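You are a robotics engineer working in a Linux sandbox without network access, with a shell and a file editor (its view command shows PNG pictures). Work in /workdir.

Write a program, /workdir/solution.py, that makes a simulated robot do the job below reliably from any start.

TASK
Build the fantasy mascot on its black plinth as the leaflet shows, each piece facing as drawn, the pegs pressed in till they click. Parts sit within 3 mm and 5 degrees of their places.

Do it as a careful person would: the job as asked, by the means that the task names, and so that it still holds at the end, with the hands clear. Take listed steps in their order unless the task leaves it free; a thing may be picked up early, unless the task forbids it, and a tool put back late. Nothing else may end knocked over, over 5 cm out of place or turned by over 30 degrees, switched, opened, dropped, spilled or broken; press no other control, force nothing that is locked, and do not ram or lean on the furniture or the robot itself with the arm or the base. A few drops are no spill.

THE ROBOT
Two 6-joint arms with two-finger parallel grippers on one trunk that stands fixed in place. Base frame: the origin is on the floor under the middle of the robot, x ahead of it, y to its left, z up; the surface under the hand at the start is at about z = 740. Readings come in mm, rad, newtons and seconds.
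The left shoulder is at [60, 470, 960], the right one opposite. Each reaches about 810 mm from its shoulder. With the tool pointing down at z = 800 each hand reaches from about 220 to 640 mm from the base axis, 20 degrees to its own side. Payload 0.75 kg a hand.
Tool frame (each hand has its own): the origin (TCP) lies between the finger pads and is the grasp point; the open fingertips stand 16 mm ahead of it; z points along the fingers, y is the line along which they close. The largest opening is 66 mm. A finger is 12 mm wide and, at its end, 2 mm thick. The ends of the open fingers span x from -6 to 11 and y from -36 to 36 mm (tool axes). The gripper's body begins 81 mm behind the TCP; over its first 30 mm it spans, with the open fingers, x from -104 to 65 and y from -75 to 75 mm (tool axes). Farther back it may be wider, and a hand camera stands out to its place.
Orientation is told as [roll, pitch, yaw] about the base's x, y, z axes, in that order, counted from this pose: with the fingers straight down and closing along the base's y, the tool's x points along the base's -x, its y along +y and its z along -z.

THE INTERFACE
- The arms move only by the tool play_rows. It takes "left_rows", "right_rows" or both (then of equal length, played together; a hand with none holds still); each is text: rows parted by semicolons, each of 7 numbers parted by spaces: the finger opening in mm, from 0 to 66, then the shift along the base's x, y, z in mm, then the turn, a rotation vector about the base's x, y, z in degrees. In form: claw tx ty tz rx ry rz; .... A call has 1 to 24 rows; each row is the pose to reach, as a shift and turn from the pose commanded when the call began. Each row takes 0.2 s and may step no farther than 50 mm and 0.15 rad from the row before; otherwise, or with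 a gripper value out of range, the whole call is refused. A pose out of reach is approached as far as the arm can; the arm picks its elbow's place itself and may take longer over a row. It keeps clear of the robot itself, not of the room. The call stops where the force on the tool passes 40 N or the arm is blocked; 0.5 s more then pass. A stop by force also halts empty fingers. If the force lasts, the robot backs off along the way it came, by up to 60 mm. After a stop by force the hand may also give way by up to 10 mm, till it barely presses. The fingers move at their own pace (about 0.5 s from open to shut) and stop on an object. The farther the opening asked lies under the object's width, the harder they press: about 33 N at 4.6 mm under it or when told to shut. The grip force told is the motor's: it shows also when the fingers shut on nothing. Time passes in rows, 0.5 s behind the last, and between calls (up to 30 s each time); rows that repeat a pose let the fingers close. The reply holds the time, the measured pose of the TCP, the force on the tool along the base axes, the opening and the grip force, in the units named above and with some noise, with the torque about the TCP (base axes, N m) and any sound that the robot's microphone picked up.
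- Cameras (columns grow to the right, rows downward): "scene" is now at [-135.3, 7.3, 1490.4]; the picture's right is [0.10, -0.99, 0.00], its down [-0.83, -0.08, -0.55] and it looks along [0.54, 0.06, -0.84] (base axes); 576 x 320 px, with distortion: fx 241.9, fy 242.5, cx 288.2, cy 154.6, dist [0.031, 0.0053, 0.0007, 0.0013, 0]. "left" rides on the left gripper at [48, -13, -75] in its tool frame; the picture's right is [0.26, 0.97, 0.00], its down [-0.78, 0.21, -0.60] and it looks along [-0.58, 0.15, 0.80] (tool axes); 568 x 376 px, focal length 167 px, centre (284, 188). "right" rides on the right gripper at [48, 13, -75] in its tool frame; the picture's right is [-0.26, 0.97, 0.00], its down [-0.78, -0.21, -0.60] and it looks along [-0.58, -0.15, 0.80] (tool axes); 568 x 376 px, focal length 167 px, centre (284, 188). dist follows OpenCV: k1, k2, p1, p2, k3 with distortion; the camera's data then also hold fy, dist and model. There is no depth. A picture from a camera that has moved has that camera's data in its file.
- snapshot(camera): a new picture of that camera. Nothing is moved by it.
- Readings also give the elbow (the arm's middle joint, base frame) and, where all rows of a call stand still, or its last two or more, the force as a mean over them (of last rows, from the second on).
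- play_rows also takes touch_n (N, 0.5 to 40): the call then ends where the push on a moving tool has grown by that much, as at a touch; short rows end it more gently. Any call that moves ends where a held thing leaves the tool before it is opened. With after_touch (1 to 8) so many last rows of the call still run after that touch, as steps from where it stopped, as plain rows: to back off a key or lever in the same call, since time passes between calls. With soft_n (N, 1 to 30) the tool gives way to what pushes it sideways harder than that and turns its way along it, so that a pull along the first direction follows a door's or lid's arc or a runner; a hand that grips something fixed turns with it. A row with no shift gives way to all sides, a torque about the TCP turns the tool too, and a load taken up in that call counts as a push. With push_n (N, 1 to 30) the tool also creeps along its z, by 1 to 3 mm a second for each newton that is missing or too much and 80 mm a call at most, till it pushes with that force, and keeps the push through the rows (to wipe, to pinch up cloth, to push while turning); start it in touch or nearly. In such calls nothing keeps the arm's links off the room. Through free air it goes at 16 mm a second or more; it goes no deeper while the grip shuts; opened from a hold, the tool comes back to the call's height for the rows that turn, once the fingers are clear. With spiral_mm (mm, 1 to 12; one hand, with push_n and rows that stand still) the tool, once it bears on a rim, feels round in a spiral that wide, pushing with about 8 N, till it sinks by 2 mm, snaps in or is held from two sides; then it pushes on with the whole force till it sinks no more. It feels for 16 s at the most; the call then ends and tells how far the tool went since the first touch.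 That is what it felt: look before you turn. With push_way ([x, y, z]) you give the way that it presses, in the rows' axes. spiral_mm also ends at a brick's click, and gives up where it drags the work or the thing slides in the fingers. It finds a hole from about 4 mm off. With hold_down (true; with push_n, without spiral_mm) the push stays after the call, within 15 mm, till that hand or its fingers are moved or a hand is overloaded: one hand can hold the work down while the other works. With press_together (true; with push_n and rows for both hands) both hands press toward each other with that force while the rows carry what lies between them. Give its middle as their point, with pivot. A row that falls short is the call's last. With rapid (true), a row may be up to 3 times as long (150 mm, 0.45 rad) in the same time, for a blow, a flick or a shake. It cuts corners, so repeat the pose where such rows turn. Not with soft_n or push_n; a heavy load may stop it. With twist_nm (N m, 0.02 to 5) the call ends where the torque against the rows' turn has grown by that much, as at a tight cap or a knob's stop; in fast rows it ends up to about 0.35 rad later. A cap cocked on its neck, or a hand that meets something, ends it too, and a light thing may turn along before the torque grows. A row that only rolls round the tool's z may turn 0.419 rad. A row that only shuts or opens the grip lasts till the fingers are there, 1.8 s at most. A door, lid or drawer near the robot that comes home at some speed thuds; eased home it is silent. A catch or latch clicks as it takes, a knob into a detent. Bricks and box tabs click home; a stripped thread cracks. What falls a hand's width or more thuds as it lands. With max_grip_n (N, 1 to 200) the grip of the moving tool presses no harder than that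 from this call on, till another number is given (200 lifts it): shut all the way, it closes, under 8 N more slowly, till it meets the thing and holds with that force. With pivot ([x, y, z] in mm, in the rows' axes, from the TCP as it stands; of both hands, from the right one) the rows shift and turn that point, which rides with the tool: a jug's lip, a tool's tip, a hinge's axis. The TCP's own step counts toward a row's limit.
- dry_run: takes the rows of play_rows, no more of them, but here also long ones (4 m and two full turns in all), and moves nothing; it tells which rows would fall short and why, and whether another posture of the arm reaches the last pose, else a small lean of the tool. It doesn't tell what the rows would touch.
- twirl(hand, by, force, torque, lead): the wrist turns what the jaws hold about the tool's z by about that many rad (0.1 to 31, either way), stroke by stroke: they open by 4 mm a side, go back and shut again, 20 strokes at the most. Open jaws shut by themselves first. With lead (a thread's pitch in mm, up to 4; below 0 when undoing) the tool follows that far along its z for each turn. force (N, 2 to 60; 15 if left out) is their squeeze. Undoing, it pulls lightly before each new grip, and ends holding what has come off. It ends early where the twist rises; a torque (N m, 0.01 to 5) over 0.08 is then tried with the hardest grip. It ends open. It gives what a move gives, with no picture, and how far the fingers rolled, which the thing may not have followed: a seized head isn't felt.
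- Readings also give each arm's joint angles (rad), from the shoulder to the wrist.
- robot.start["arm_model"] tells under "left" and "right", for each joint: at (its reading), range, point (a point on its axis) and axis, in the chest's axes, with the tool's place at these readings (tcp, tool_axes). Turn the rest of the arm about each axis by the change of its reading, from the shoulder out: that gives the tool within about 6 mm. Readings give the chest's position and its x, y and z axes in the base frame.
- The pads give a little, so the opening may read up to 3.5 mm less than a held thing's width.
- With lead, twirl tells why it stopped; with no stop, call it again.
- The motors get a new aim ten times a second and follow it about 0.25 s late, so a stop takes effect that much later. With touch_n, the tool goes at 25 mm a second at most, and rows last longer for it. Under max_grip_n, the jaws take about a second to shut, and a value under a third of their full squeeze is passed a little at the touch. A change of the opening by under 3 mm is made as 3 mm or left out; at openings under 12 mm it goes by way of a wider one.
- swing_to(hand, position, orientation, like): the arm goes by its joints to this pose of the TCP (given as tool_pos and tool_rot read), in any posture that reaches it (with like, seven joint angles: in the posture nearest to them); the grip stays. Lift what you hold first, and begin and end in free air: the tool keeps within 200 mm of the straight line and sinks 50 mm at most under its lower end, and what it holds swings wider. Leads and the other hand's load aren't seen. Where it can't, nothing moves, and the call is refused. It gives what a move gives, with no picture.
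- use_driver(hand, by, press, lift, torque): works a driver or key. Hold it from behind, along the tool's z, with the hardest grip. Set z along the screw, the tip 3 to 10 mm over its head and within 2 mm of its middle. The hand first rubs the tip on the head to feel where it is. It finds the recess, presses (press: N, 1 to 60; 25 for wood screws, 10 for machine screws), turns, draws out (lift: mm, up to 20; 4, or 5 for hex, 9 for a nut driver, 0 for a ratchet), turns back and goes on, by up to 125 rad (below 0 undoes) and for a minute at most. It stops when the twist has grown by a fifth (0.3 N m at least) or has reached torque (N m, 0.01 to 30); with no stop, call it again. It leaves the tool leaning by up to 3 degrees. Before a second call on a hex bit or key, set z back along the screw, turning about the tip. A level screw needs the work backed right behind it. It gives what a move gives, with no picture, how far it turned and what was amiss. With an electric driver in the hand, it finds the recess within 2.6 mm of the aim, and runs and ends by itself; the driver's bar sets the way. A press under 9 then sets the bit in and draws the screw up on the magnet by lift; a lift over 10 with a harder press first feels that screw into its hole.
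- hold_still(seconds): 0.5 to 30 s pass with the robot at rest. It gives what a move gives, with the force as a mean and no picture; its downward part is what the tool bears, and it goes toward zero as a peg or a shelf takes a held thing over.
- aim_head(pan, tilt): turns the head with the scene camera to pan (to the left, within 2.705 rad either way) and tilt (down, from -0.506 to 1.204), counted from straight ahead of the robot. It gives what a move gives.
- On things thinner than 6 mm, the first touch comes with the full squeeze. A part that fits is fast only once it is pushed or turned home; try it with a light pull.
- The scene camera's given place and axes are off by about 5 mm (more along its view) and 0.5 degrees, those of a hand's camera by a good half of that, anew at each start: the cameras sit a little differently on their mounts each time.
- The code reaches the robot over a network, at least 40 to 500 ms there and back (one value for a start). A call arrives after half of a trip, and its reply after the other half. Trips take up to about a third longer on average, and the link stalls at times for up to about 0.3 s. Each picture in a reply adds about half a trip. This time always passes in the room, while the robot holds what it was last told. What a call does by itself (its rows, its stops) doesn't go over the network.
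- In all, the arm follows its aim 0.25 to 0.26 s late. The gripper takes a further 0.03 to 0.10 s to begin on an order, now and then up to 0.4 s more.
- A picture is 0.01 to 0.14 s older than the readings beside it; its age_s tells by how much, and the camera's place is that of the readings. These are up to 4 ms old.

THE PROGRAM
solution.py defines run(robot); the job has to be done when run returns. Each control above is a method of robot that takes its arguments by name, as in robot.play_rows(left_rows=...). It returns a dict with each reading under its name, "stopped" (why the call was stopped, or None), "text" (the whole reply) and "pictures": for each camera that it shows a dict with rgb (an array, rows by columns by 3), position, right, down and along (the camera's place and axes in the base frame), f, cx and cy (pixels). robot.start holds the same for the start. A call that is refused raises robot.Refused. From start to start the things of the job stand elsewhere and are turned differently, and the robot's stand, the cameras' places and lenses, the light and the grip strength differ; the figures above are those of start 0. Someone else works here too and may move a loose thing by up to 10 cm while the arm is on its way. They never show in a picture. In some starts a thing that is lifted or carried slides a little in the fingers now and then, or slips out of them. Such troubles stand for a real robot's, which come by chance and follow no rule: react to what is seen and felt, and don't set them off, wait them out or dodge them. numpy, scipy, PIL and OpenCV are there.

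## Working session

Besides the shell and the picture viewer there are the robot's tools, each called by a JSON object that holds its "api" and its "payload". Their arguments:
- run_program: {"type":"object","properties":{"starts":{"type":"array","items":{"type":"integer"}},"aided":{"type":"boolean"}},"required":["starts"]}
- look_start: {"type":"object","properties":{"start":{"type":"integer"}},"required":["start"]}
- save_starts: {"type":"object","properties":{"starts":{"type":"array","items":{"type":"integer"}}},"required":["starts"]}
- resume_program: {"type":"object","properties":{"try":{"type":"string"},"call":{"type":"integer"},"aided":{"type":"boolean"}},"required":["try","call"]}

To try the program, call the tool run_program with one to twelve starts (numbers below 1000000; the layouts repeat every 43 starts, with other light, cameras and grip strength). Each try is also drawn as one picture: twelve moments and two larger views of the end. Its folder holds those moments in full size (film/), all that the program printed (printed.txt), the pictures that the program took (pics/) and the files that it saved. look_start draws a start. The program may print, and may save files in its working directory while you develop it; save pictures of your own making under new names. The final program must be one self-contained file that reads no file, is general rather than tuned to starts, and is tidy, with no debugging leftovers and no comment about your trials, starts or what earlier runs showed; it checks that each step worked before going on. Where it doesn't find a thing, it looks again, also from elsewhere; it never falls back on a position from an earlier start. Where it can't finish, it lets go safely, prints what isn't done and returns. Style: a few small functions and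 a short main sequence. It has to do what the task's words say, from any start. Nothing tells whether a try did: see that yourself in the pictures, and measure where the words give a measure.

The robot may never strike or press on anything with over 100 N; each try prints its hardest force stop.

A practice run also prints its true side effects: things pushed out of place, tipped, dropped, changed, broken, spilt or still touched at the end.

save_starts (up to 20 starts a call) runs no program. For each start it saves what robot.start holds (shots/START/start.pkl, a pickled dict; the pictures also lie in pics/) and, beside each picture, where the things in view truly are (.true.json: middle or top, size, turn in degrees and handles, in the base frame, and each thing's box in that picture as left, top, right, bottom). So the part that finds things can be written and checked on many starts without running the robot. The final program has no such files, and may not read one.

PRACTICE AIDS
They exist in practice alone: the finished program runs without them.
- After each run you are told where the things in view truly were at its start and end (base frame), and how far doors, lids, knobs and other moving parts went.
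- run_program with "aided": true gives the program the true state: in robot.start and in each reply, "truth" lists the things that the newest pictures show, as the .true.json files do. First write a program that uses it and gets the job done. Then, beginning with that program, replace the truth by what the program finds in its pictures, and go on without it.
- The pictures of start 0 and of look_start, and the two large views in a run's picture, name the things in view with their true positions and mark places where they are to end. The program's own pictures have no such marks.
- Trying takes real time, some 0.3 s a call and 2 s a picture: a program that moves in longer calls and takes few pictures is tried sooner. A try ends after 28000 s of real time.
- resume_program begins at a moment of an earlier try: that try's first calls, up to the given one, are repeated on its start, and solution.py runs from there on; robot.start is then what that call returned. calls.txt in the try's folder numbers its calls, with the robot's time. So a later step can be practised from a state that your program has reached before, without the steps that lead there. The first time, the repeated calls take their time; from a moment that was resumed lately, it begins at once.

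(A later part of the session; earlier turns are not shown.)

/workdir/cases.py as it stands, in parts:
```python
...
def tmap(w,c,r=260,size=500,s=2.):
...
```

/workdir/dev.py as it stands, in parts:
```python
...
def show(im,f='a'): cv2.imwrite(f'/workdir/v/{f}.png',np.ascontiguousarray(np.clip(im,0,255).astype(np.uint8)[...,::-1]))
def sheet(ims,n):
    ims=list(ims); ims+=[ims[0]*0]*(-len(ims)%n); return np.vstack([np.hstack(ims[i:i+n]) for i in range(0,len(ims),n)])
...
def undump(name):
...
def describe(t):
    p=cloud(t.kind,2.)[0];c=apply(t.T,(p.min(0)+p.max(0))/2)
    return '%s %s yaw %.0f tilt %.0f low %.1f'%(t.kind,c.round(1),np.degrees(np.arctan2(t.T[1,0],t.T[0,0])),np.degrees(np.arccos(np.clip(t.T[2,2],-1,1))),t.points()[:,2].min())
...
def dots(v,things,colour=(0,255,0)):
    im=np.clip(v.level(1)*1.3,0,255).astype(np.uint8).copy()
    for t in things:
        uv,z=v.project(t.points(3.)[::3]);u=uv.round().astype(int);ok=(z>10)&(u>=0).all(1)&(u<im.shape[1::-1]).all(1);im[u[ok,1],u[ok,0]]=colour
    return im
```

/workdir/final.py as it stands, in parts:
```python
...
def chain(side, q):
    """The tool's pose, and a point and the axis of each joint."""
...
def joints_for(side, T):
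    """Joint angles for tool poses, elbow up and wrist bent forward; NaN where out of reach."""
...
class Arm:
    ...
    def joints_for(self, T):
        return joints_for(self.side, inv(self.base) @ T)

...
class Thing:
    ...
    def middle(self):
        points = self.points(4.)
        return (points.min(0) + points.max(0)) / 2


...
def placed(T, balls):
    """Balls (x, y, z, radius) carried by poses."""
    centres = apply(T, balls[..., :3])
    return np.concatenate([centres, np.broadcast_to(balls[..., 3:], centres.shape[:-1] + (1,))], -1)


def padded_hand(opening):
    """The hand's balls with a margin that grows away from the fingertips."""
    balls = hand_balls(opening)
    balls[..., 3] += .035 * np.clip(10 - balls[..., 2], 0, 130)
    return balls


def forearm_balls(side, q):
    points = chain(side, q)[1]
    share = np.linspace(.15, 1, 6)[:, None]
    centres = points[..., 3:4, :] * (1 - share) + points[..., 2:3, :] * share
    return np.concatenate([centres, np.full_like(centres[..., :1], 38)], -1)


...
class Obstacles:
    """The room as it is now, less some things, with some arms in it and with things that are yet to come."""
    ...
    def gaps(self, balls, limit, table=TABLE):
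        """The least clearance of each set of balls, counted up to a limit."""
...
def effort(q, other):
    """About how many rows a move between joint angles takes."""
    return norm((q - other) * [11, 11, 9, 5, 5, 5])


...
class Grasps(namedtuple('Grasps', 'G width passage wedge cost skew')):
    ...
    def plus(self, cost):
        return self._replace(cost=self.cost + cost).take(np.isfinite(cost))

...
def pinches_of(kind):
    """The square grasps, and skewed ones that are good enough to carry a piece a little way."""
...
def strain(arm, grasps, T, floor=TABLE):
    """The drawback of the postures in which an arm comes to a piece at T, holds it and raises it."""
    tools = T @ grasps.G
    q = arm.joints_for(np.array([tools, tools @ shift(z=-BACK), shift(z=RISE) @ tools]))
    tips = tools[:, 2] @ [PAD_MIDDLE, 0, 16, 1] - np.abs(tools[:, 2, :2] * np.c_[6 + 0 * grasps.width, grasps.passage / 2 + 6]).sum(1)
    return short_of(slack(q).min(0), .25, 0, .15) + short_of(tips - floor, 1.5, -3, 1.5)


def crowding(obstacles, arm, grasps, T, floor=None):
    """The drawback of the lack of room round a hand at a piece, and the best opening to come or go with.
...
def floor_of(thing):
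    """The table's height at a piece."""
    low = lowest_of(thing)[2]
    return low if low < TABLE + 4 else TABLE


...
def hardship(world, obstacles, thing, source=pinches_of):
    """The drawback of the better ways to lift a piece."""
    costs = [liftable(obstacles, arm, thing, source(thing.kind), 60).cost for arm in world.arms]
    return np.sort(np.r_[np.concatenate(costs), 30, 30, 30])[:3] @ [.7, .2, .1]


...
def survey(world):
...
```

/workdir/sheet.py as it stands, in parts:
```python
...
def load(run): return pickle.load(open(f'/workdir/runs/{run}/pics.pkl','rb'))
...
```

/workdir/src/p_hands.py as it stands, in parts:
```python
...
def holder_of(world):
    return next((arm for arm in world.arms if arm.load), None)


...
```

```bash
cd /workdir && cat > t.py <<'E'
from dev import *
import sys,glob
def loads(side,q):
    T, points, axes = chain(side, q)
    elbow, wrist = points[..., 2, :], points[..., 3, :]
    masses = (1, 7.8, .8 * elbow + .2 * points[..., 0, :]), (2, 7.4, .4 * elbow + .6 * wrist), (5, 8.8, wrist + 110 * T[..., :3, 2] - 8 * T[..., :3, 0])
    return sum(force / 1000 * (np.cross(middle[..., None, :] - points, -UP) * axes).sum(-1) * (np.arange(6) <= last) for last, force, middle in masses)
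for f in sorted(glob.glob('runs/03[569]*/state.pkl')+glob.glob('runs/04*/state.pkl')):
    try: w,M,V=undump(f)
    except Exception as e: print(f,e);continue
    for a in w.arms:
        ms=[m for m in M if m[0]==a.name and not m[6] and len(m[1])==4 and effort(m[1][0],m[1][-1])>3]
        if len(ms)<25: continue
        aim=np.array([m[2] for m in ms]);q=np.array([m[3] for m in ms]);off=np.array([m[4] for m in ms])
        mot=np.array([m[1][-1]-m[1][-2] if np.abs(m[1][-1]-m[1][-2]).max()>1e-6 else m[1][-2]-m[1][-3] for m in ms])
        mot2=np.array([m[1][-2]-m[1][-3] for m in ms]);mot=np.where(np.abs(mot)>1e-6,mot,mot2)
        L=loads(a.side,q);d=(aim-(q-off))*1000;out=[]
        for j in (0,1,2,3,4):
            ok=(np.abs(mot[:,j])>.04)&(np.abs(d[:,j])<60)
            s=np.sign(mot[ok,j]);A=np.c_[s,-L[ok,j]] if j else s[:,None]
            x=np.linalg.lstsq(A,d[ok,j],rcond=None)[0];out.append('%s±%.1f'%(x.round(1),(d[ok,j]-A@x).std()))
        print(f[5:-10],a.name,len(ms),*out)
E
python3 t.py
```

```text
035_start0 left 85 [0.7]±5.1 [10.8  2.1]±5.7 [6.5 3.3]±10.8 [ 1.8 10.4]±5.5 [ 3.4 -4.8]±8.4
035_start0 right 91 [1.8]±5.4 [9.2 2. ]±6.4 [6.4 1.6]±8.2 [ 2.2 11.5]±4.6 [3.1 6.9]±5.5
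035_start19 left 53 [0.1]±3.6 [12.1  1.6]±7.8 [9.6 2.7]±11.6 [4.3 4.6]±5.5 [4.2 7.8]±6.1
035_start19 right 50 [1.4]±3.3 [9.4 2.2]±5.3 [4.2 1.4]±10.4 [ 2.6 10.6]±5.1 [2.8 3. ]±4.9
036_start0 left 44 [1.5]±3.4 [9.9 2.2]±7.7 [2.8 1.6]±12.9 [ 1.  11.7]±3.9 [0.8 8.5]±8.1
036_start0 right 69 [1.7]±4.1 [10.8  2.1]±6.8 [6.6 1.7]±10.8 [2.5 8.2]±4.2 [2.6 2.4]±6.9
036_start19 left 115 [0.2]±3.0 [10.1  1.8]±4.5 [8.3 2.4]±6.8 [3.1 6.4]±3.9 [4.1 4.1]±5.4
036_start19 right 62 [2.6]±4.6 [9.1 2.1]±5.3 [5.3 1.8]±9.5 [3.1 8.4]±4.3 [2.7 3.3]±5.2
039_start0 left 68 [1.4]±4.7 [11.1  2.1]±7.1 [5.4 1.9]±9.2 [3.5 2.6]±4.0 [2.  5.2]±5.8
039_start0 right 64 [2.9]±5.9 [9.3 2.1]±6.4 [7.2 1.8]±10.0 [2.3 8.9]±6.2 [2.6 5.6]±6.5
039_start32 left 140 [-2.9]±16.8 [7.6 1.2]±22.7 [ 8.8 -0.5]±13.9 [ 3.6 12.5]±11.1 [5.7 6.4]±13.9
039_start32 right 173 [2.2]±6.1 [9.7 2.5]±7.7 [4.6 1.5]±8.0 [3.5 7.5]±7.0 [1.6 1.4]±5.9
043_start43 left 304 [1.3]±6.1 [7.9 1.9]±7.5 [5.6 2.6]±8.2 [2.6 2.9]±7.1 [ 2.1 -0.6]±6.6
043_start43 right 358 [1.5]±5.1 [8.4 1.6]±6.8 [7.4 3.5]±8.4 [0.9 5.6]±5.3 [ 2.5 -7.6]±6.7
043_start48 left 343 [0.7]±5.9 [6. 1.]±7.9 [6.1 4.4]±10.4 [ 2.4 -7.3]±5.9 [ 2.1 -3.7]±7.0
043_start48 right 442 [2.5]±5.3 [10.4  2. ]±6.2 [8.1 1.1]±9.0 [ 4. 11.]±5.9 [ 3.7 12.9]±8.5
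```

```bash
cd /workdir && sed -n 2026,2050p runs/043_start48/calls.txt | cut -c1-200; cat > t.py <<'E'
from dev import *
w,M,V=undump('runs/043_start48/trouble_2030.pkl')
a=holder_of(w);print(a.name,a.opening,describe(a.load),a.load.seated,a.q)
show(sheet([dots(v,[a.load]) for v in V[-4:]],2))
w,M,V=undump('runs/043_start48/trouble_2105.pkl')
for a in w.arms: print(a.name,a.claw,a.opening,a.load)
E
python3 t.py; ls runs/043_start48/pics | head -3;  ls runs/043_start48/pics | wc -l
```

```text
2026 3464.7 s play_rows
2027 3469.2 s play_rows
2028 3469.6 s snapshot
2029 3474.8 s play_rows
2030 3475.2 s snapshot
2031 3483.8 s play_rows
2032 3486.7 s play_rows
2033 3488.4 s play_rows
2034 3492.8 s play_rows
2035 3496.1 s play_rows
2036 3496.6 s snapshot
2037 3499.8 s play_rows
2038 3500.3 s snapshot
2039 3505.6 s play_rows
2040 3506.0 s snapshot
2041 3525.1 s snapshot
2042 3525.6 s snapshot
2043 3530.7 s play_rows
2044 3531.1 s snapshot
2045 3536.4 s play_rows
2046 3536.9 s snapshot
2047 3542.1 s play_rows
2048 3542.7 s snapshot
2049 3546.8 s play_rows
2050 3547.2 s snapshot
right 1.2 flame [551.4  58.5 981.9] yaw 43 tilt 7 low 956.7 False [ 0.852  0.87   0.658 -0.231  0.614  0.268]
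left 25.777886390686035 25.8 None
right 0.0 0.0 None
000_left.json
000_left.png
000_right.json
2902
```

View /workdir/v/a.png

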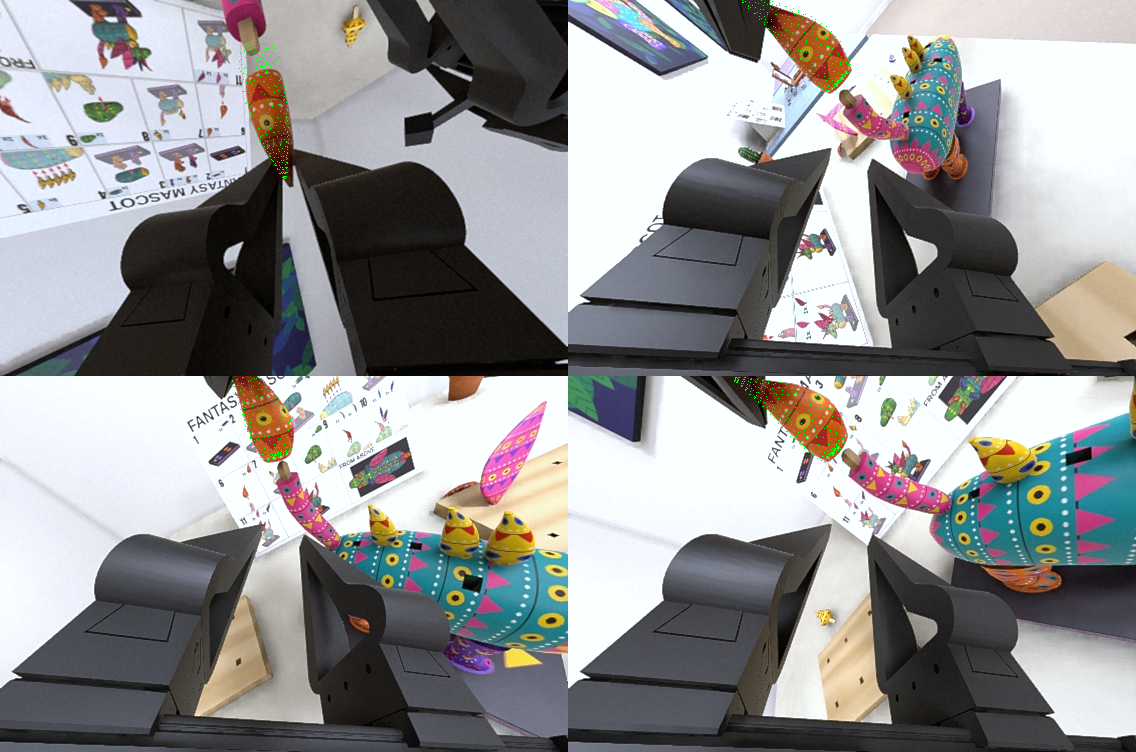

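```bash
cd /workdir && ./lg 043_start43 0 1100 "FOUND|PLAN|SEAT|CUT|TROUBLE|BURDEN|SITE|PUSHED|LAY|GAVE|ASTRAY|pushes" 44 190; cat cases.py; cat t4.py
```

```text
[284 38] FOUND 20 [278.848 -441.215 664.304 489.017]
[284 47] SITE right wing [663.7 -234.6 746.3] yaw 179 tilt 112 low 739.0 30.0
[305 50] LAY [1.753] right wing [286. -262. 747.3] yaw -35 tilt 113 low 740.0
[318 56] PLAN front leg (-44, 17, 0) left 1 burden 0.2 cost 4.0 at [-5. 1. 4.] z [0.26 -0.97 -0.01] y [-0.97 -0.26 0.03] w 29 p 30 wedge -0.01 front leg [280.9 244.8 746.2] yaw 121 tilt 90 l
[439 64] SEAT front leg clicks 0 True [0.3 0.7 1.5] mm [-0.1 -0. -0.6] deg [-43.7 17.7 1.5]
[480 66] SEAT front leg clicks 1 True [0.5 0.1 -0.1] mm [0.3 1.1 0.3] deg [-43.5 17.1 -0.1]
[480 69] PLAN hind leg (42, 17, 0) left 1 burden 0.2 cost 4.9 at [-6. 3. 4.] z [0.29 -0.93 0.21] y [-0.95 -0.26 0.16] w 35 p 35 wedge 0.01 hind leg [436. 368.8 745.6] yaw 92 tilt 88 low 735.
[595 77] SEAT hind leg clicks 1 True [0.4 -0.3 -0.2] mm [0.1 -0.3 0.5] deg [42.4 16.7 -0.2]
[595 89] pushes right 1366 161 706 2
[595 90] BURDEN inf 30.041882685491736 hind leg [609.2 -36.5 748.4] yaw -95 tilt 88 low 738.3 ('push', 'right', 'hind leg')
[632 91] PUSHED [28. 25. 0.] off [-3.2 -0.6 -0.2] mm [0.2 5.2 0.1] deg hind leg [609.3 -25.5 747.8] yaw -80 tilt 89 low 737.8 True
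[632 98] pushes left 1352 135 6 0
[632 100] pushes right 1352 135 570 0
[632 100] BURDEN inf 38.260946121272106 hind leg [609.3 -25.5 747.8] yaw -80 tilt 89 low 737.8 ('set_aside', 'left', 'tail')
[662 100] TROUBLE 429 the fingers missed the tail ['fill', 'place', 'fetch', 'set_aside', 'pick', 'take_hold']
[676 109] pushes left 1347 119 2 0
[676 110] pushes right 1347 119 622 0
[676 111] BURDEN inf 38.00294224354225 hind leg [609.3 -25.5 747.8] yaw -80 tilt 89 low 737.8 ('set_aside', 'left', 'tail')
[701 112] LAY [2.202] tail [425.4 453.2 748.5] yaw -31 tilt 93 low 739.8
[712 127] pushes right 1354 172 489 0
[712 127] BURDEN inf inf hind leg [609.3 -25.5 747.8] yaw -80 tilt 89 low 737.8 None
[712 127] TROUBLE 452 no hand can get at the hind leg ['fill', 'place', 'fetch']
[740 136] pushes left 1323 142 1 0
[740 138] pushes right 1323 142 795 0
[740 138] BURDEN inf inf hind leg [609.5 -25.4 747.9] yaw -80 tilt 89 low 738.0 None
[740 138] TROUBLE 460 no hand can get at the hind leg ['fill', 'place', 'fetch']
[766 152] pushes left 1392 178 2 0
[766 153] pushes right 1392 178 607 0
[766 153] BURDEN inf inf hind leg [609.4 -25.6 748. ] yaw -80 tilt 89 low 738.0 None
[766 153] TROUBLE 468 no hand can get at the hind leg ['fill', 'place', 'fetch']
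[796 168] pushes left 1326 170 1 0
[796 169] pushes right 1326 170 588 0
[796 169] BURDEN inf inf hind leg [609.5 -25.5 747.9] yaw -80 tilt 89 low 738.0 None
[796 169] TROUBLE 476 no hand can get at the hind leg ['fill', 'place', 'fetch']
[829 182] pushes left 1296 163 5 0
[829 183] pushes right 1296 163 605 0
[829 183] BURDEN inf inf hind leg [609.3 -25.4 748. ] yaw -80 tilt 89 low 738.1 None
[829 183] TROUBLE 484 no hand can get at the hind leg ['fill', 'place', 'fetch']
[859 196] pushes left 1403 181 1 0
[859 198] pushes right 1403 181 466 0
[859 198] BURDEN inf inf hind leg [609.4 -25.5 748.1] yaw -80 tilt 89 low 738.1 None
[859 198] TROUBLE 492 no hand can get at the hind leg ['fill', 'place', 'fetch']
[888 212] pushes right 1284 163 525 0
[888 212] BURDEN inf inf hind leg [609.8 -25.4 748. ] yaw -80 tilt 89 low 738.1 None
from dev import *
cases=[('017_start5','right horn',0),('017_start9','flame',0),('017_start9','right wing',0),('017_start29','right ear',0),('017_start17','left wing',0),('017_start19','hind leg',1),('039_start0','right wing',0)]
def case(run,kind,i):
    f=f'runs/{run}/survey.pkl'
    if not os.path.exists(f): f=glob.glob(f'runs/{run}/ck_survey*')[0]
    w=undump(f)[0];t=[t for t in w.things if t.kind==kind][i]
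    for seat in SEATS:
        if seat.kind==kind: break
        u=[u for u in w.things if u.kind==seat.kind and not u.seated]
        if not u: u=[Thing(seat.kind,None)];w.things+=u;print("missing",seat.kind)
        u[0].T=goal_of(w,seat);u[0].seated=True
    return w,t,seat
def tmap(w,c,r=260,size=500,s=2.):
    im=np.full((700*2,1300*2,3),200,np.uint8)
    P=lambda p:np.stack([(650-p[...,1])*s,(850-p[...,0])*s],-1).astype(np.int32);Q=lambda p:tuple(map(int,P(p)))
    for d in w.decks(): cv2.fillConvexPoly(im,P(d),(150,130,100))
    L=leaflet_corners(w.leaflet);cv2.polylines(im,[P(L[[0,1,5,4]])],True,(0,0,0))
    pts=np.vstack([u.points(.7) for u in w.things]);col=np.vstack([cloud(u.kind,.7)[2] for u in w.things]);o=np.argsort(pts[:,2])
    u=np.clip(P(pts[o]),0,[2597,1397]);im[u[:,1],u[:,0]]=col[o];im[u[:,1]+1,u[:,0]]=col[o];im[u[:,1],u[:,0]+1]=col[o]
    for p in w.clutter: cv2.circle(im,Q(p),2,(255,0,0),-1)
    for side in(1,-1):
        for R in(600,700): cv2.circle(im,Q(np.array([60,470*side])),int(R*s),(0,160,0))
    return crop(im,P(np.array(c)),r*s,size)
from cases import *
import dev
dev.say=lambda *a:0
def simulate(w,t,n=5,size=300):
    ims=[];c0=t.middle
    for k in range(n):
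        t0=time.time();h=hardship(w,Obstacles(w,[t]),t);cost,who,deed=best_move(w,t)
        print('  hardship %.1f best %.1f'%(h,cost),deed and(deed.func.__name__,deed.args[1].name,who.kind),'%.0f s'%(time.time()-t0),flush=True)
        im=tmap(w,c0,130,size);P=lambda p:tuple(np.round(np.array([c0[1]-p[1],c0[0]-p[0]])*size/260+size/2).astype(int).tolist())
        if deed and deed.func is push:
            _,arm,_,start,stroke,out=deed.args;tip=apply(t.T@start.G[0],np.array([4,0,16.]));cv2.arrowedLine(im,P(tip),P(tip+stroke),(255,0,0),2);t.T=out
        ims.append(im)
        if not deed or deed.func is set_aside and who is t: break
        if deed.func is set_aside: w.things.remove(who)
    return ims+[ims[0]*0]*(n-len(ims))
if __name__=='__main__':
  ims=[]
  for run,k,i in(('041_start12','right wing',0),('041_start21','hind leg',0),('041_start17','left wing',0)):
    w=undump(f'runs/{run}/survey.pkl')[0];print(run);ims+=simulate(w,[t for t in w.things if t.kind==k][i])
  show(sheet(ims,5))
```

```bash
cd /workdir && cat > t.py <<'E'
from cases import *
w=undump('runs/043_start43/survey.pkl')[0]
t=[t for t in w.things if t.kind=='hind leg' and t.middle[0]>600][0]
print(describe(t),describe(w.plinth),w.leaflet[:3,3], hardship(w,Obstacles(w,[t]),t),hardship(w,Obstacles(w,[t]),t,grasps_of))
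a=tmap(w,(500,0,0),330,560)
w=undump('runs/043_start43/trouble_452.pkl')[0]
show(np.hstack([a,tmap(w,(560,0,0),160,560)]))
t=[t for t in w.things if t.kind=='hind leg' and t.middle[0]>600][0]
ob=Obstacles(w,[t])
for a in w.arms:
    g=pinches_of(t.kind);s=strain(a,g,t.T,floor_of(t));print(a.name,len(s),np.isfinite(s).sum())
    g=g.plus(s)
    if len(g.cost):
        c=crowding(ob,a,g,t.T,floor_of(t))[0];print(np.isfinite(c).sum(),np.sort(g.cost)[:5],np.sort(g.cost+c)[:5])
        for i in np.argsort(g.cost)[:5]:
            T=t.T@g.G[i];q=a.joints_for(T);print(T[:3,3].round(),T[:3,2].round(2),T[:3,1].round(2),q.round(2),ob.gaps(placed(T,padded_hand(g.passage[i]+8))[None],20,731),ob.gaps(forearm_balls(a.side,q)[None],30))
E
python3 t.py
```

```text
hind leg [609.2 -36.5 748.4] yaw -95 tilt 88 low 738.3 plinth [460.1   2.1 762. ] yaw -89 tilt 0 low 762.0 [660.215  78.138 742.   ] 30.0 30.0
left 24853 0
right 24853 88
0 [3.06  3.083 3.086 3.123 3.184] [inf inf inf inf inf]
[593. -30. 758.] [ 0.84  0.18 -0.52] [-0.17  0.98  0.07] [ 0.84  1.15  1.01 -1.49  0.53  1.91] [-39.787] [30.]
[579. -33. 755.] [ 0.67  0.21 -0.72] [ 0.23 -0.97 -0.07] [ 0.8   1.1   0.99 -0.8   0.48 -1.94] [-27.649] [30.]
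[590. -30. 755.] [ 0.67  0.17 -0.72] [ 0.17 -0.98 -0.07] [ 0.8   1.16  0.86 -0.75  0.57 -1.96] [-30.165] [30.]
[582. -32. 758.] [ 0.83  0.23 -0.51] [-0.23  0.97  0.07] [ 0.83  1.1   1.13 -1.66  0.47  2.06] [-41.01] [30.]
[585. -32. 760.] [ 0.67  0.21 -0.72] [-0.23  0.97  0.07] [ 0.79  1.1   0.96 -0.76  0.5   1.15] [-19.673] [30.]
```

View /workdir/v/a.png

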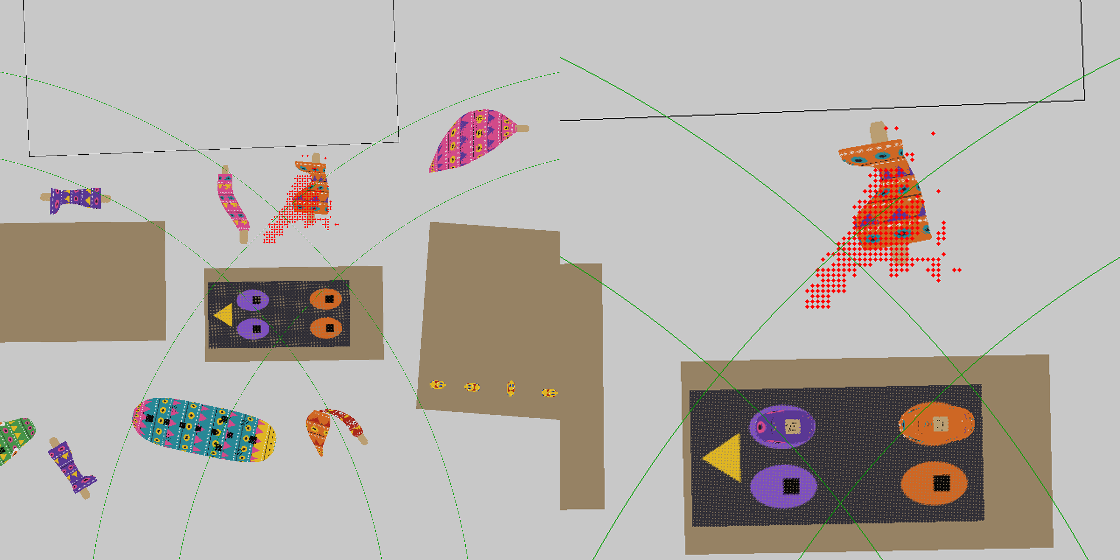

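```bash
cd /workdir && cat src/m_search.py; sed -n 110,170p src/i_find.py
```

```text
# ---------------------------------------------------------------- finding the pieces

PAINTS = ('purple', 'pink', 'yellow', 'orange', 'teal', 'green', 'red', 'blue')
STOCK = {'front leg': 2, 'hind leg': 2, 'spine': 5}
# Ground colour, size of its patch and kinds, in the order of the search.
SORTS = (('teal', 30, ['body']), ('green', 18, ['head']), ('pink', 18, ['left wing', 'right wing']),
         ('yellow', 14, ['neck']), ('orange', 14, ['hind leg']), ('pink', 14, ['tail']), ('purple', 14, ['front leg']),
         ('orange', 10, ['flame']), ('yellow', 8, ['spine']), ('blue', 10, ['left ear', 'right ear']),
         ('red', 10, ['left horn', 'right horn']))


def lacking(world, kind):
    return STOCK.get(kind, 1) - sum(thing.kind == kind for thing in world.things)


def tint(colours):
    """Colours without their brightness."""
    colours = np.asarray(colours, np.float32)
    return colours / (colours.sum(-1, keepdims=True) + 20)


class Mask:
    """What a view shows of coloured things that are not yet accounted for."""

    def __init__(self, view):
        world = view.world
        self.view, self.front = view, view.front(world.things)
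        self.open = self.front.copy()
        for thing in world.things[1:]:
            self.account_for(thing)
        painted = [box((-98, -70), (-17, 17), [0]), box((-70, -27), (-32, 32), [0]), box((16, 59), (-32, 32), [0])]
        eye = apply(inv(world.plinth.T), view.C[:3, 3])
        painted += [box([np.sign(eye[0]) * 105], (-57, 57), (2, -24))] * int(abs(eye[0]) > 105)
        painted += [box((-107, 107), [np.sign(eye[1]) * 55], (2, -24))] * int(abs(eye[1]) > 55)
        for corners in [apply(world.plinth.T, area) for area in painted] + [leaflet_corners(world.leaflet)]:
            view.fill(self.open, corners, 0)
        image = view.level(1)
        mask = vivid(blur(image, .6))
        self.paint = shrink(grow(mask, 5), 5)
        self.paint[mask > 0] = norm(tint(image[mask > 0])[:, None] - tint([COLOUR[p] for p in PAINTS])).argmin(1) + 2

    def account_for(self, thing):
        depth = np.full_like(self.front, 1e4)
        self.view.cover(depth, thing)
        self.open[depth < 1e4] = 0
        np.minimum(self.front, depth, out=self.front)

    def shows(self, points):
        """Which points lie in the open, and the paint that shows there: 0 for none, 1 for a dull one."""
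        uv, depth = self.view.project(points)
        h, w = self.open.shape
        u, v = np.moveaxis(np.clip(uv.round(), 0, [w - 1, h - 1]).astype(int), -1, 0)
        return (depth > 30) & (u % (w - 1) > 0) & (v % (h - 1) > 0) & (self.open[v, u] > depth - 3), self.paint[v, u]

    def maps(self):
        """The distance from the patches with its slope, and their tints."""
        patches, mask = np.minimum(self.paint, 1), (self.paint > 1).astype(np.float32)
        outside, inside = (cv2.distanceTransform(m, cv2.DIST_L2, 3) for m in (1 - patches, patches))
        gap = blur(outside - inside + patches - .5, .8)
        tints = tint(blur(self.view.level(1) * mask[..., None], 2) / (blur(mask, 2)[..., None] + .01))
        return np.dstack([gap, *np.gradient(gap)[::-1]]).astype(np.float32), tints


def paint_shares(masks, points):
    """For points in the room, how well the views agree that they are coloured, and on which paint."""
    hits = np.zeros((len(points), len(PAINTS) + 2), np.float32)
    for mask in masks:
        rays = mask.view.C[:3, 3] - points
        i = np.flatnonzero(norm(rays) < np.minimum(420, 2 * rays[:, 2]))
        seen, paint = mask.shows(points[i])
        hits[i[seen], paint[seen]] += 1
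    looks = hits.sum(1) + .3
    return (looks > 2) * (1 - (hits[:, 0] + .3) / looks), hits[:, 2:] / looks[:, None]


def find_clutter(world, masks):
    """Points that are coloured in nearly all views and that have support."""
    points, grid = [], table_grid(3., TABLE)
    heights = np.min([(grid @ planes[:, :3].T + planes[:, 3]).max(-1) for planes in world.blocks()], 0)
    support, decks = heights > 5, heights < 5
    for z in range(745, 860, 7):
        grid[..., 2] = z
        tested = support | decks if DECK < z < DECK + 15 else support & (~decks | (z > DECK))
        solid = np.zeros(grid.shape[:2], np.uint8)
        solid[tested] = paint_shares(masks, grid[tested])[0] > .6
        points.append(grid[solid > 0])
        support = support if z < 750 else grow(solid, 7) > 0
    return np.vstack(points)


def densest(points, shares, size):
    """The middle of the strongest patch of about a size among weighted points, and its strength."""
    if not shares.any():
        return None, 0
    picks = points[RANDOM.choice(len(points), 150, p=shares / shares.sum())]
    for _ in range(3):
        pull = np.exp(-cdist(picks, points[shares > 0], 'sqeuclidean') / (2 * size ** 2)) * shares[shares > 0]
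        picks = pull @ points[shares > 0] / (pull.sum(1, keepdims=True) + 1e-9)
    return picks[pull.sum(1).argmax()], pull.sum(1).max()


@lru_cache
def sketch(kind):
    """A few rings of points round a piece's middle, their normals and their mean tints."""
    part = part_of(kind)
    grid = skin(part, np.linspace(0, 1, 28)[:, None], np.linspace(0, part['repeats'], 25)[None] - part['repeats'] / 48)
    points, normals = (a.reshape(27, 24, 3)[[0, 3, 6, 9, 13, 17, 20, 23, 26], ::2].reshape(-1, 3) for a in facets(grid))
    fine, _, colours = cloud(kind, 1.5)
    near = cKDTree(fine).query(points, 40)[1]
    coloured = vivid(colours[None])[0][near][..., None]
    tints = tint((colours[near] * coloured).sum(1) / (coloured.sum(1) + .01))
    return (points - middle_of(kind)).astype(np.float32), unit(normals).astype(np.float32), tints


@lru_cache
def hull_of(kind):
    points = cloud(kind, 4.)[0] - middle_of(kind)
    return points[ConvexHull(points).vertices]


@lru_cache
def rest_attitudes(kind):
    """Orientations in which a piece can lie or stand."""
    faces = ConvexHull(hull_of(kind)).equations
    ups = [UP]
    for down in faces[np.argsort(-faces[:, 3]), :3]:
        if len(ups) < 6 and max(np.array(ups) @ -down) < .8:
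            ups.append(-down)
    lying = [Rotation.align_vectors([UP], [up])[0].as_matrix() for up in ups]
    return (spin(2, np.arange(16) * np.pi / 8)[:, None] @ np.array(lying)).reshape(-1, 3, 3)


def trace(kind, masks, maps, R, p, level):
    """How badly poses of a piece's middle match the coloured patches, and steps toward a better match."""
    points, normals, tints = sketch(kind)
    arms, normals = (a @ np.swapaxes(R, 1, 2).astype(np.float32) for a in (points, normals))
    costs, rows = 0, []
    for mask, (gaps, colours) in zip(masks, maps):
        C = mask.view.C.astype(np.float32)
        rays = arms + (p - C[:3, 3])[:, None].astype(np.float32)
        X = rays @ C[:3, :3]
        facing = ((rays * normals).sum(2) < 0).reshape(-1, 9, 12)
        rim = (facing & ~(np.roll(facing, 1, 2) & np.roll(facing, -1, 2))).reshape(X.shape[:2])
        depth = np.maximum(X[..., 2:], 5)
        uv = (X[..., :2] / depth * mask.view.f + mask.view.centre - .5).astype(np.float32)
        gap, front, colour = (cv2.remap(a, uv, None, cv2.INTER_LINEAR) for a in (gaps, mask.open, colours))
        seen, slope, gap = front > X[..., 2] - 3, gap[..., 1:], gap[..., 0] * depth[..., 0] / mask.view.f
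        gap = np.where(gap > 0, gap, np.minimum(gap + .7, 0) * rim)
        off = np.minimum(((colour - tints) ** 2).sum(2) * 120, 6) * facing.reshape(gap.shape)
        costs += np.where(seen, np.clip(gap, -4, 7) ** 2 + off, 6).mean(1) / len(masks)
        slope = np.dstack([slope, -(slope * X[..., :2] / depth).sum(2)]) @ C[:3, :3].T
        trust = seen * (rim | (gap > 0)) / np.sqrt(1 + (gap / np.where(gap > 0, 6, 3)) ** 2)
        rows.append(np.dstack([slope, np.cross(arms, slope), gap]) * trust[..., None])
    rows = np.concatenate(rows, 1).astype(np.float32)
    H = np.swapaxes(rows, 1, 2) @ rows
    damping = weight(.5, 1 / length_of(kind)) + np.diag([0, 0, 0, 1e9, 1e9, 0]) * level
    return costs, -np.linalg.solve(H[:, :6, :6] + damping, H[:, :6, 6:])[..., 0]


def guesses(kind, masks, maps, place, level):
    """Poses of a piece near a place that match the patches; with level, only poses of rest."""
    R = rest_attitudes(kind) if level else np.r_[rest_attitudes(kind), Rotation.random(70, RANDOM).as_matrix()]
    p = place + RANDOM.normal(size=(len(R), 3)) * length_of(kind) * .04
    for breadth in (100, 100, 50, 30, 20, 12, 4) if level else (170, 170, 100, 70, 50, 40, 30, 25, 20, 8):
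        lowest = p[:, 2] + (R[:, 2] @ hull_of(kind).T).min(1)
        p[:, 2] += np.clip(lowest, TABLE - 2, DECK + 2) - lowest
        costs, steps = trace(kind, masks, maps, R, p, level)
        order, best = np.argsort(costs), []
        while len(order) and len(best) < breadth:
            best.append(order[0])
            order = order[(R[order] * R[order[0]]).sum((1, 2)) < 1 + 2 * np.cos(.35)]
        R, p = turn(1.3 * steps[best, 3:]) @ R[best], p[best] + 1.3 * steps[best, :3]
    return pose(R, p - R @ middle_of(kind))[costs[best] < min(1.5 * costs.min() + 1.5, 8)]


def best_views(masks, place, count):
    """The masks that show a place best: unhidden, near and from different sides; and how near each one is worth."""
    around = place + box((-20, 0, 20), (-20, 0, 20), (4, 14))
    rays = place - np.array([mask.view.C[:3, 3] for mask in masks])
    worth = np.array([mask.shows(around)[0].mean() ** 2 for mask in masks]) / norm(rays)
    chosen = {}
    while len(chosen) < count and worth.max() > 4e-4:
        chosen[masks[worth.argmax()]] = 1 / worth.max()
        worth = worth * np.minimum(norm(unit(rays) - unit(rays[worth.argmax()])) * 2.5, 1)
    return chosen


def stands_out(thing, masks):
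    """Whether a piece rests on something and covers patches that nothing else accounts for."""
    points = apply(thing.T, sketch(thing.kind)[0] * .85 + middle_of(thing.kind))
    shares = [np.mean(np.logical_and(*mask.shows(points))) for mask in masks]
    thing.shares = np.round(shares, 2)  # DEV
    return TABLE - 6 < thing.points(4.)[:, 2].min() < DECK + 5 and max(shares) > .6


def twin(thing):
    """The mirrored kind of piece, lying as nearly as it can like this one."""
    side, name = thing.kind.split()
    flat = np.linalg.svd(sketch(thing.kind)[0], full_matrices=False)[2][2]
    mirror = pose(np.eye(3) - 2 * np.outer(flat, flat), 2 * flat * (flat @ middle_of(thing.kind)))
    return Thing(('left ' if side == 'right' else 'right ') + name, thing.T @ mirror @ np.diag([1, -1, 1, 1]))


def identify(kinds, masks, place):
    """The piece of one of these kinds that best explains the patch at a place; None if none does."""
    views, fronts, maps = zip(*[(mask.view, mask.front, mask.maps()) for mask in masks])
    things = [Thing(kind, T) for kind in kinds for level in (True, False)
              for T in guesses(kind, masks, maps, place, level)]
    grain = 1 + length_of(kinds[0]) / 80
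    for grains, kept in (([1.2] * 3, 3), ([1.2, 1, .8], 1), ([1.2, 1.2, 1, 1, .8, .8], 1)):
        misfits = np.array([fit([[thing]], views, [(10, .3)], grain * np.array(grains), (1.8, .006), fronts).misfit[0]
                            + (not stands_out(thing, masks)) for thing in things])
        say('   ', place.round(), [(things[i].kind, round(float(misfits[i]), 2)) for i in np.argsort(misfits)[:3]]) if kept == 1 else 0  # DEV
        things = [things[i] for i in np.argsort(misfits)[:kept] if misfits[i] < min(.85, misfits.min() + .25)]
        if len(things) == 1 and len(kinds) == 2 and len(grains) == 3:
            things.append(twin(things[0]))
    return things[0] if things and misfits.min() < .4 else None


def look_closely(world, masks, place, size, count=3):
    """Takes pictures of a place till there are enough near ones, and returns the best masks of it."""
    near = 125 + 2.5 * size
    for _ in range(count):
        good = [mask for mask, worth in best_views(masks, place, count).items() if worth < 1.25 * near]
        if len(good) < count and world.robot:
            sights = [unit(place - mask.view.C[:3, 3]) for mask in good]
            view = look_at(world, world.arms, place, (near - 25, near), sights)
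            masks += [Mask(view)] if view else []
    return list(best_views(masks, place, 4))


def take_stock(world, views):
    """Finds the pieces that the world lacks, the large ones first."""
    masks = [Mask(view) for view in views]
    world.clutter = find_clutter(world, masks)
    for paint, size, kinds in 2 * SORTS:
        tried = [np.zeros(3)]
        while any(lacking(world, kind) for kind in kinds) and len(tried) < 4 + STOCK.get(kinds[0], len(kinds)):
            solid, shares = paint_shares(masks, world.clutter)
            world.clutter, shares = world.clutter[solid > .5], shares[solid > .5, PAINTS.index(paint)]
            place, strength = densest(world.clutter, shares * (cdist(world.clutter, tried).min(1) > 1.5 * size), size)
            if strength < 2:
                break
            tried.append(place)
            chosen = look_closely(world, masks, place, size)
            say(paint, round(strength, 1), np.round(list(best_views(masks, place, 4).values())))  # DEV
            thing = chosen and identify([kind for kind in kinds if lacking(world, kind)], chosen, place)
            if thing:
                world.things.append(thing)
                world.widen(thing.middle[None])
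                world.clutter = world.clutter[cKDTree(thing.points()).query(world.clutter)[0] > 6]
                for mask in masks:
                    mask.account_for(thing)


def find_racks(views):
    """Outlines of the areas at the racks' height that are wood in the pictures."""
    grid, images = table_grid(2., DECK), []
    wood, other = np.zeros((2,) + grid.shape[:2], np.float32)
    for view in views:
        image = blur(view.level(1), 1)
        free = (view.front(view.world.things) > 100) & (grow(vivid(image), 3) == 0)
        images.append(np.dstack([(image[..., 0] - image[..., 2]) / (image.sum(2) + 20), free]).astype(np.float32))
        shares = view.sample(np.dstack([wooden(image) & free, free]).astype(np.float32), grid)
        shares *= (view.project(grid)[1] > 50)[..., None]
        wood, other = wood + shares[..., 0], other + shares[..., 1] - shares[..., 0]
    mask = ((wood > 1.5) & (other < .25 * wood)).astype(np.uint8)
    mask = grow(shrink(shrink(grow(mask, 5), 5), 9), 9)
    racks = []
    for contour in cv2.findContours(mask.T.copy(), cv2.RETR_EXTERNAL, cv2.CHAIN_APPROX_NONE)[0]:
        if cv2.contourArea(contour) > 2500:
            middle, sides, degrees = cv2.minAreaRect(2 * contour)
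            racks.append(settle_rack(views, images, np.r_[middle + REACH[0], DECK], sides, np.radians(degrees)))
    return racks


# ---------------------------------------------------------------- calibration

Sighting = namedtuple('Sighting', 'view seen whiten')


def sighting(view, thing, grains=(3, 3, 1, 1)):
    """A thing's pose in one camera's frame, with the matrix that scales its errors; None if it doesn't match."""
    before = thing.T
    result = fit([[thing]], [view], [(20, .2)], grains, sway=(.35, .002))
    seen, thing.T = inv(view.C) @ thing.T, before
    if result.misfit[0] < .35 and result.pixels[0] > 300:
        to_middle = adjoint(inv(result.frames[0]) @ view.C @ seen)
        return Sighting(view, seen, np.linalg.inv(np.linalg.cholesky(result.covariance[:6, :6])) @ to_middle)


def calibrate(world, sightings):
    """Finds the arms' joint offsets, camera mounts and footings that agree best with sightings of the plinth."""
    expected = np.tile([.015] * 3 + [.04] * 3 + [1.8] * 3 + [.004] * 3 + [3] * 3 + [.006] * 3, 2)

    def errors(x):
        for arm, (offset, mount, footing) in zip(world.arms, (x[:-3] * expected).reshape(2, 3, 6)):
            shoulder = shift(60, 470 * arm.side, 960)
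            arm.offset, arm.mount, arm.base = offset, mount, shoulder @ step_pose(footing) @ inv(shoulder)
        world.plinth.T, out = upright(x[-3:], DECK), [x[:-3]]
        for s in sightings:
            s.view.recalibrate()
            error = s.whiten @ step_of(inv(s.view.C @ s.seen) @ world.plinth.T)
            out.append(error / (1 + error @ error / 40) ** .25)
        return np.concatenate(out)

    result = least_squares(errors, np.r_[0 * expected, place_of(world.plinth.T)], method='lm', ftol=1e-4)
    return norm(errors(result.x)[len(expected):].reshape(-1, 6))
```

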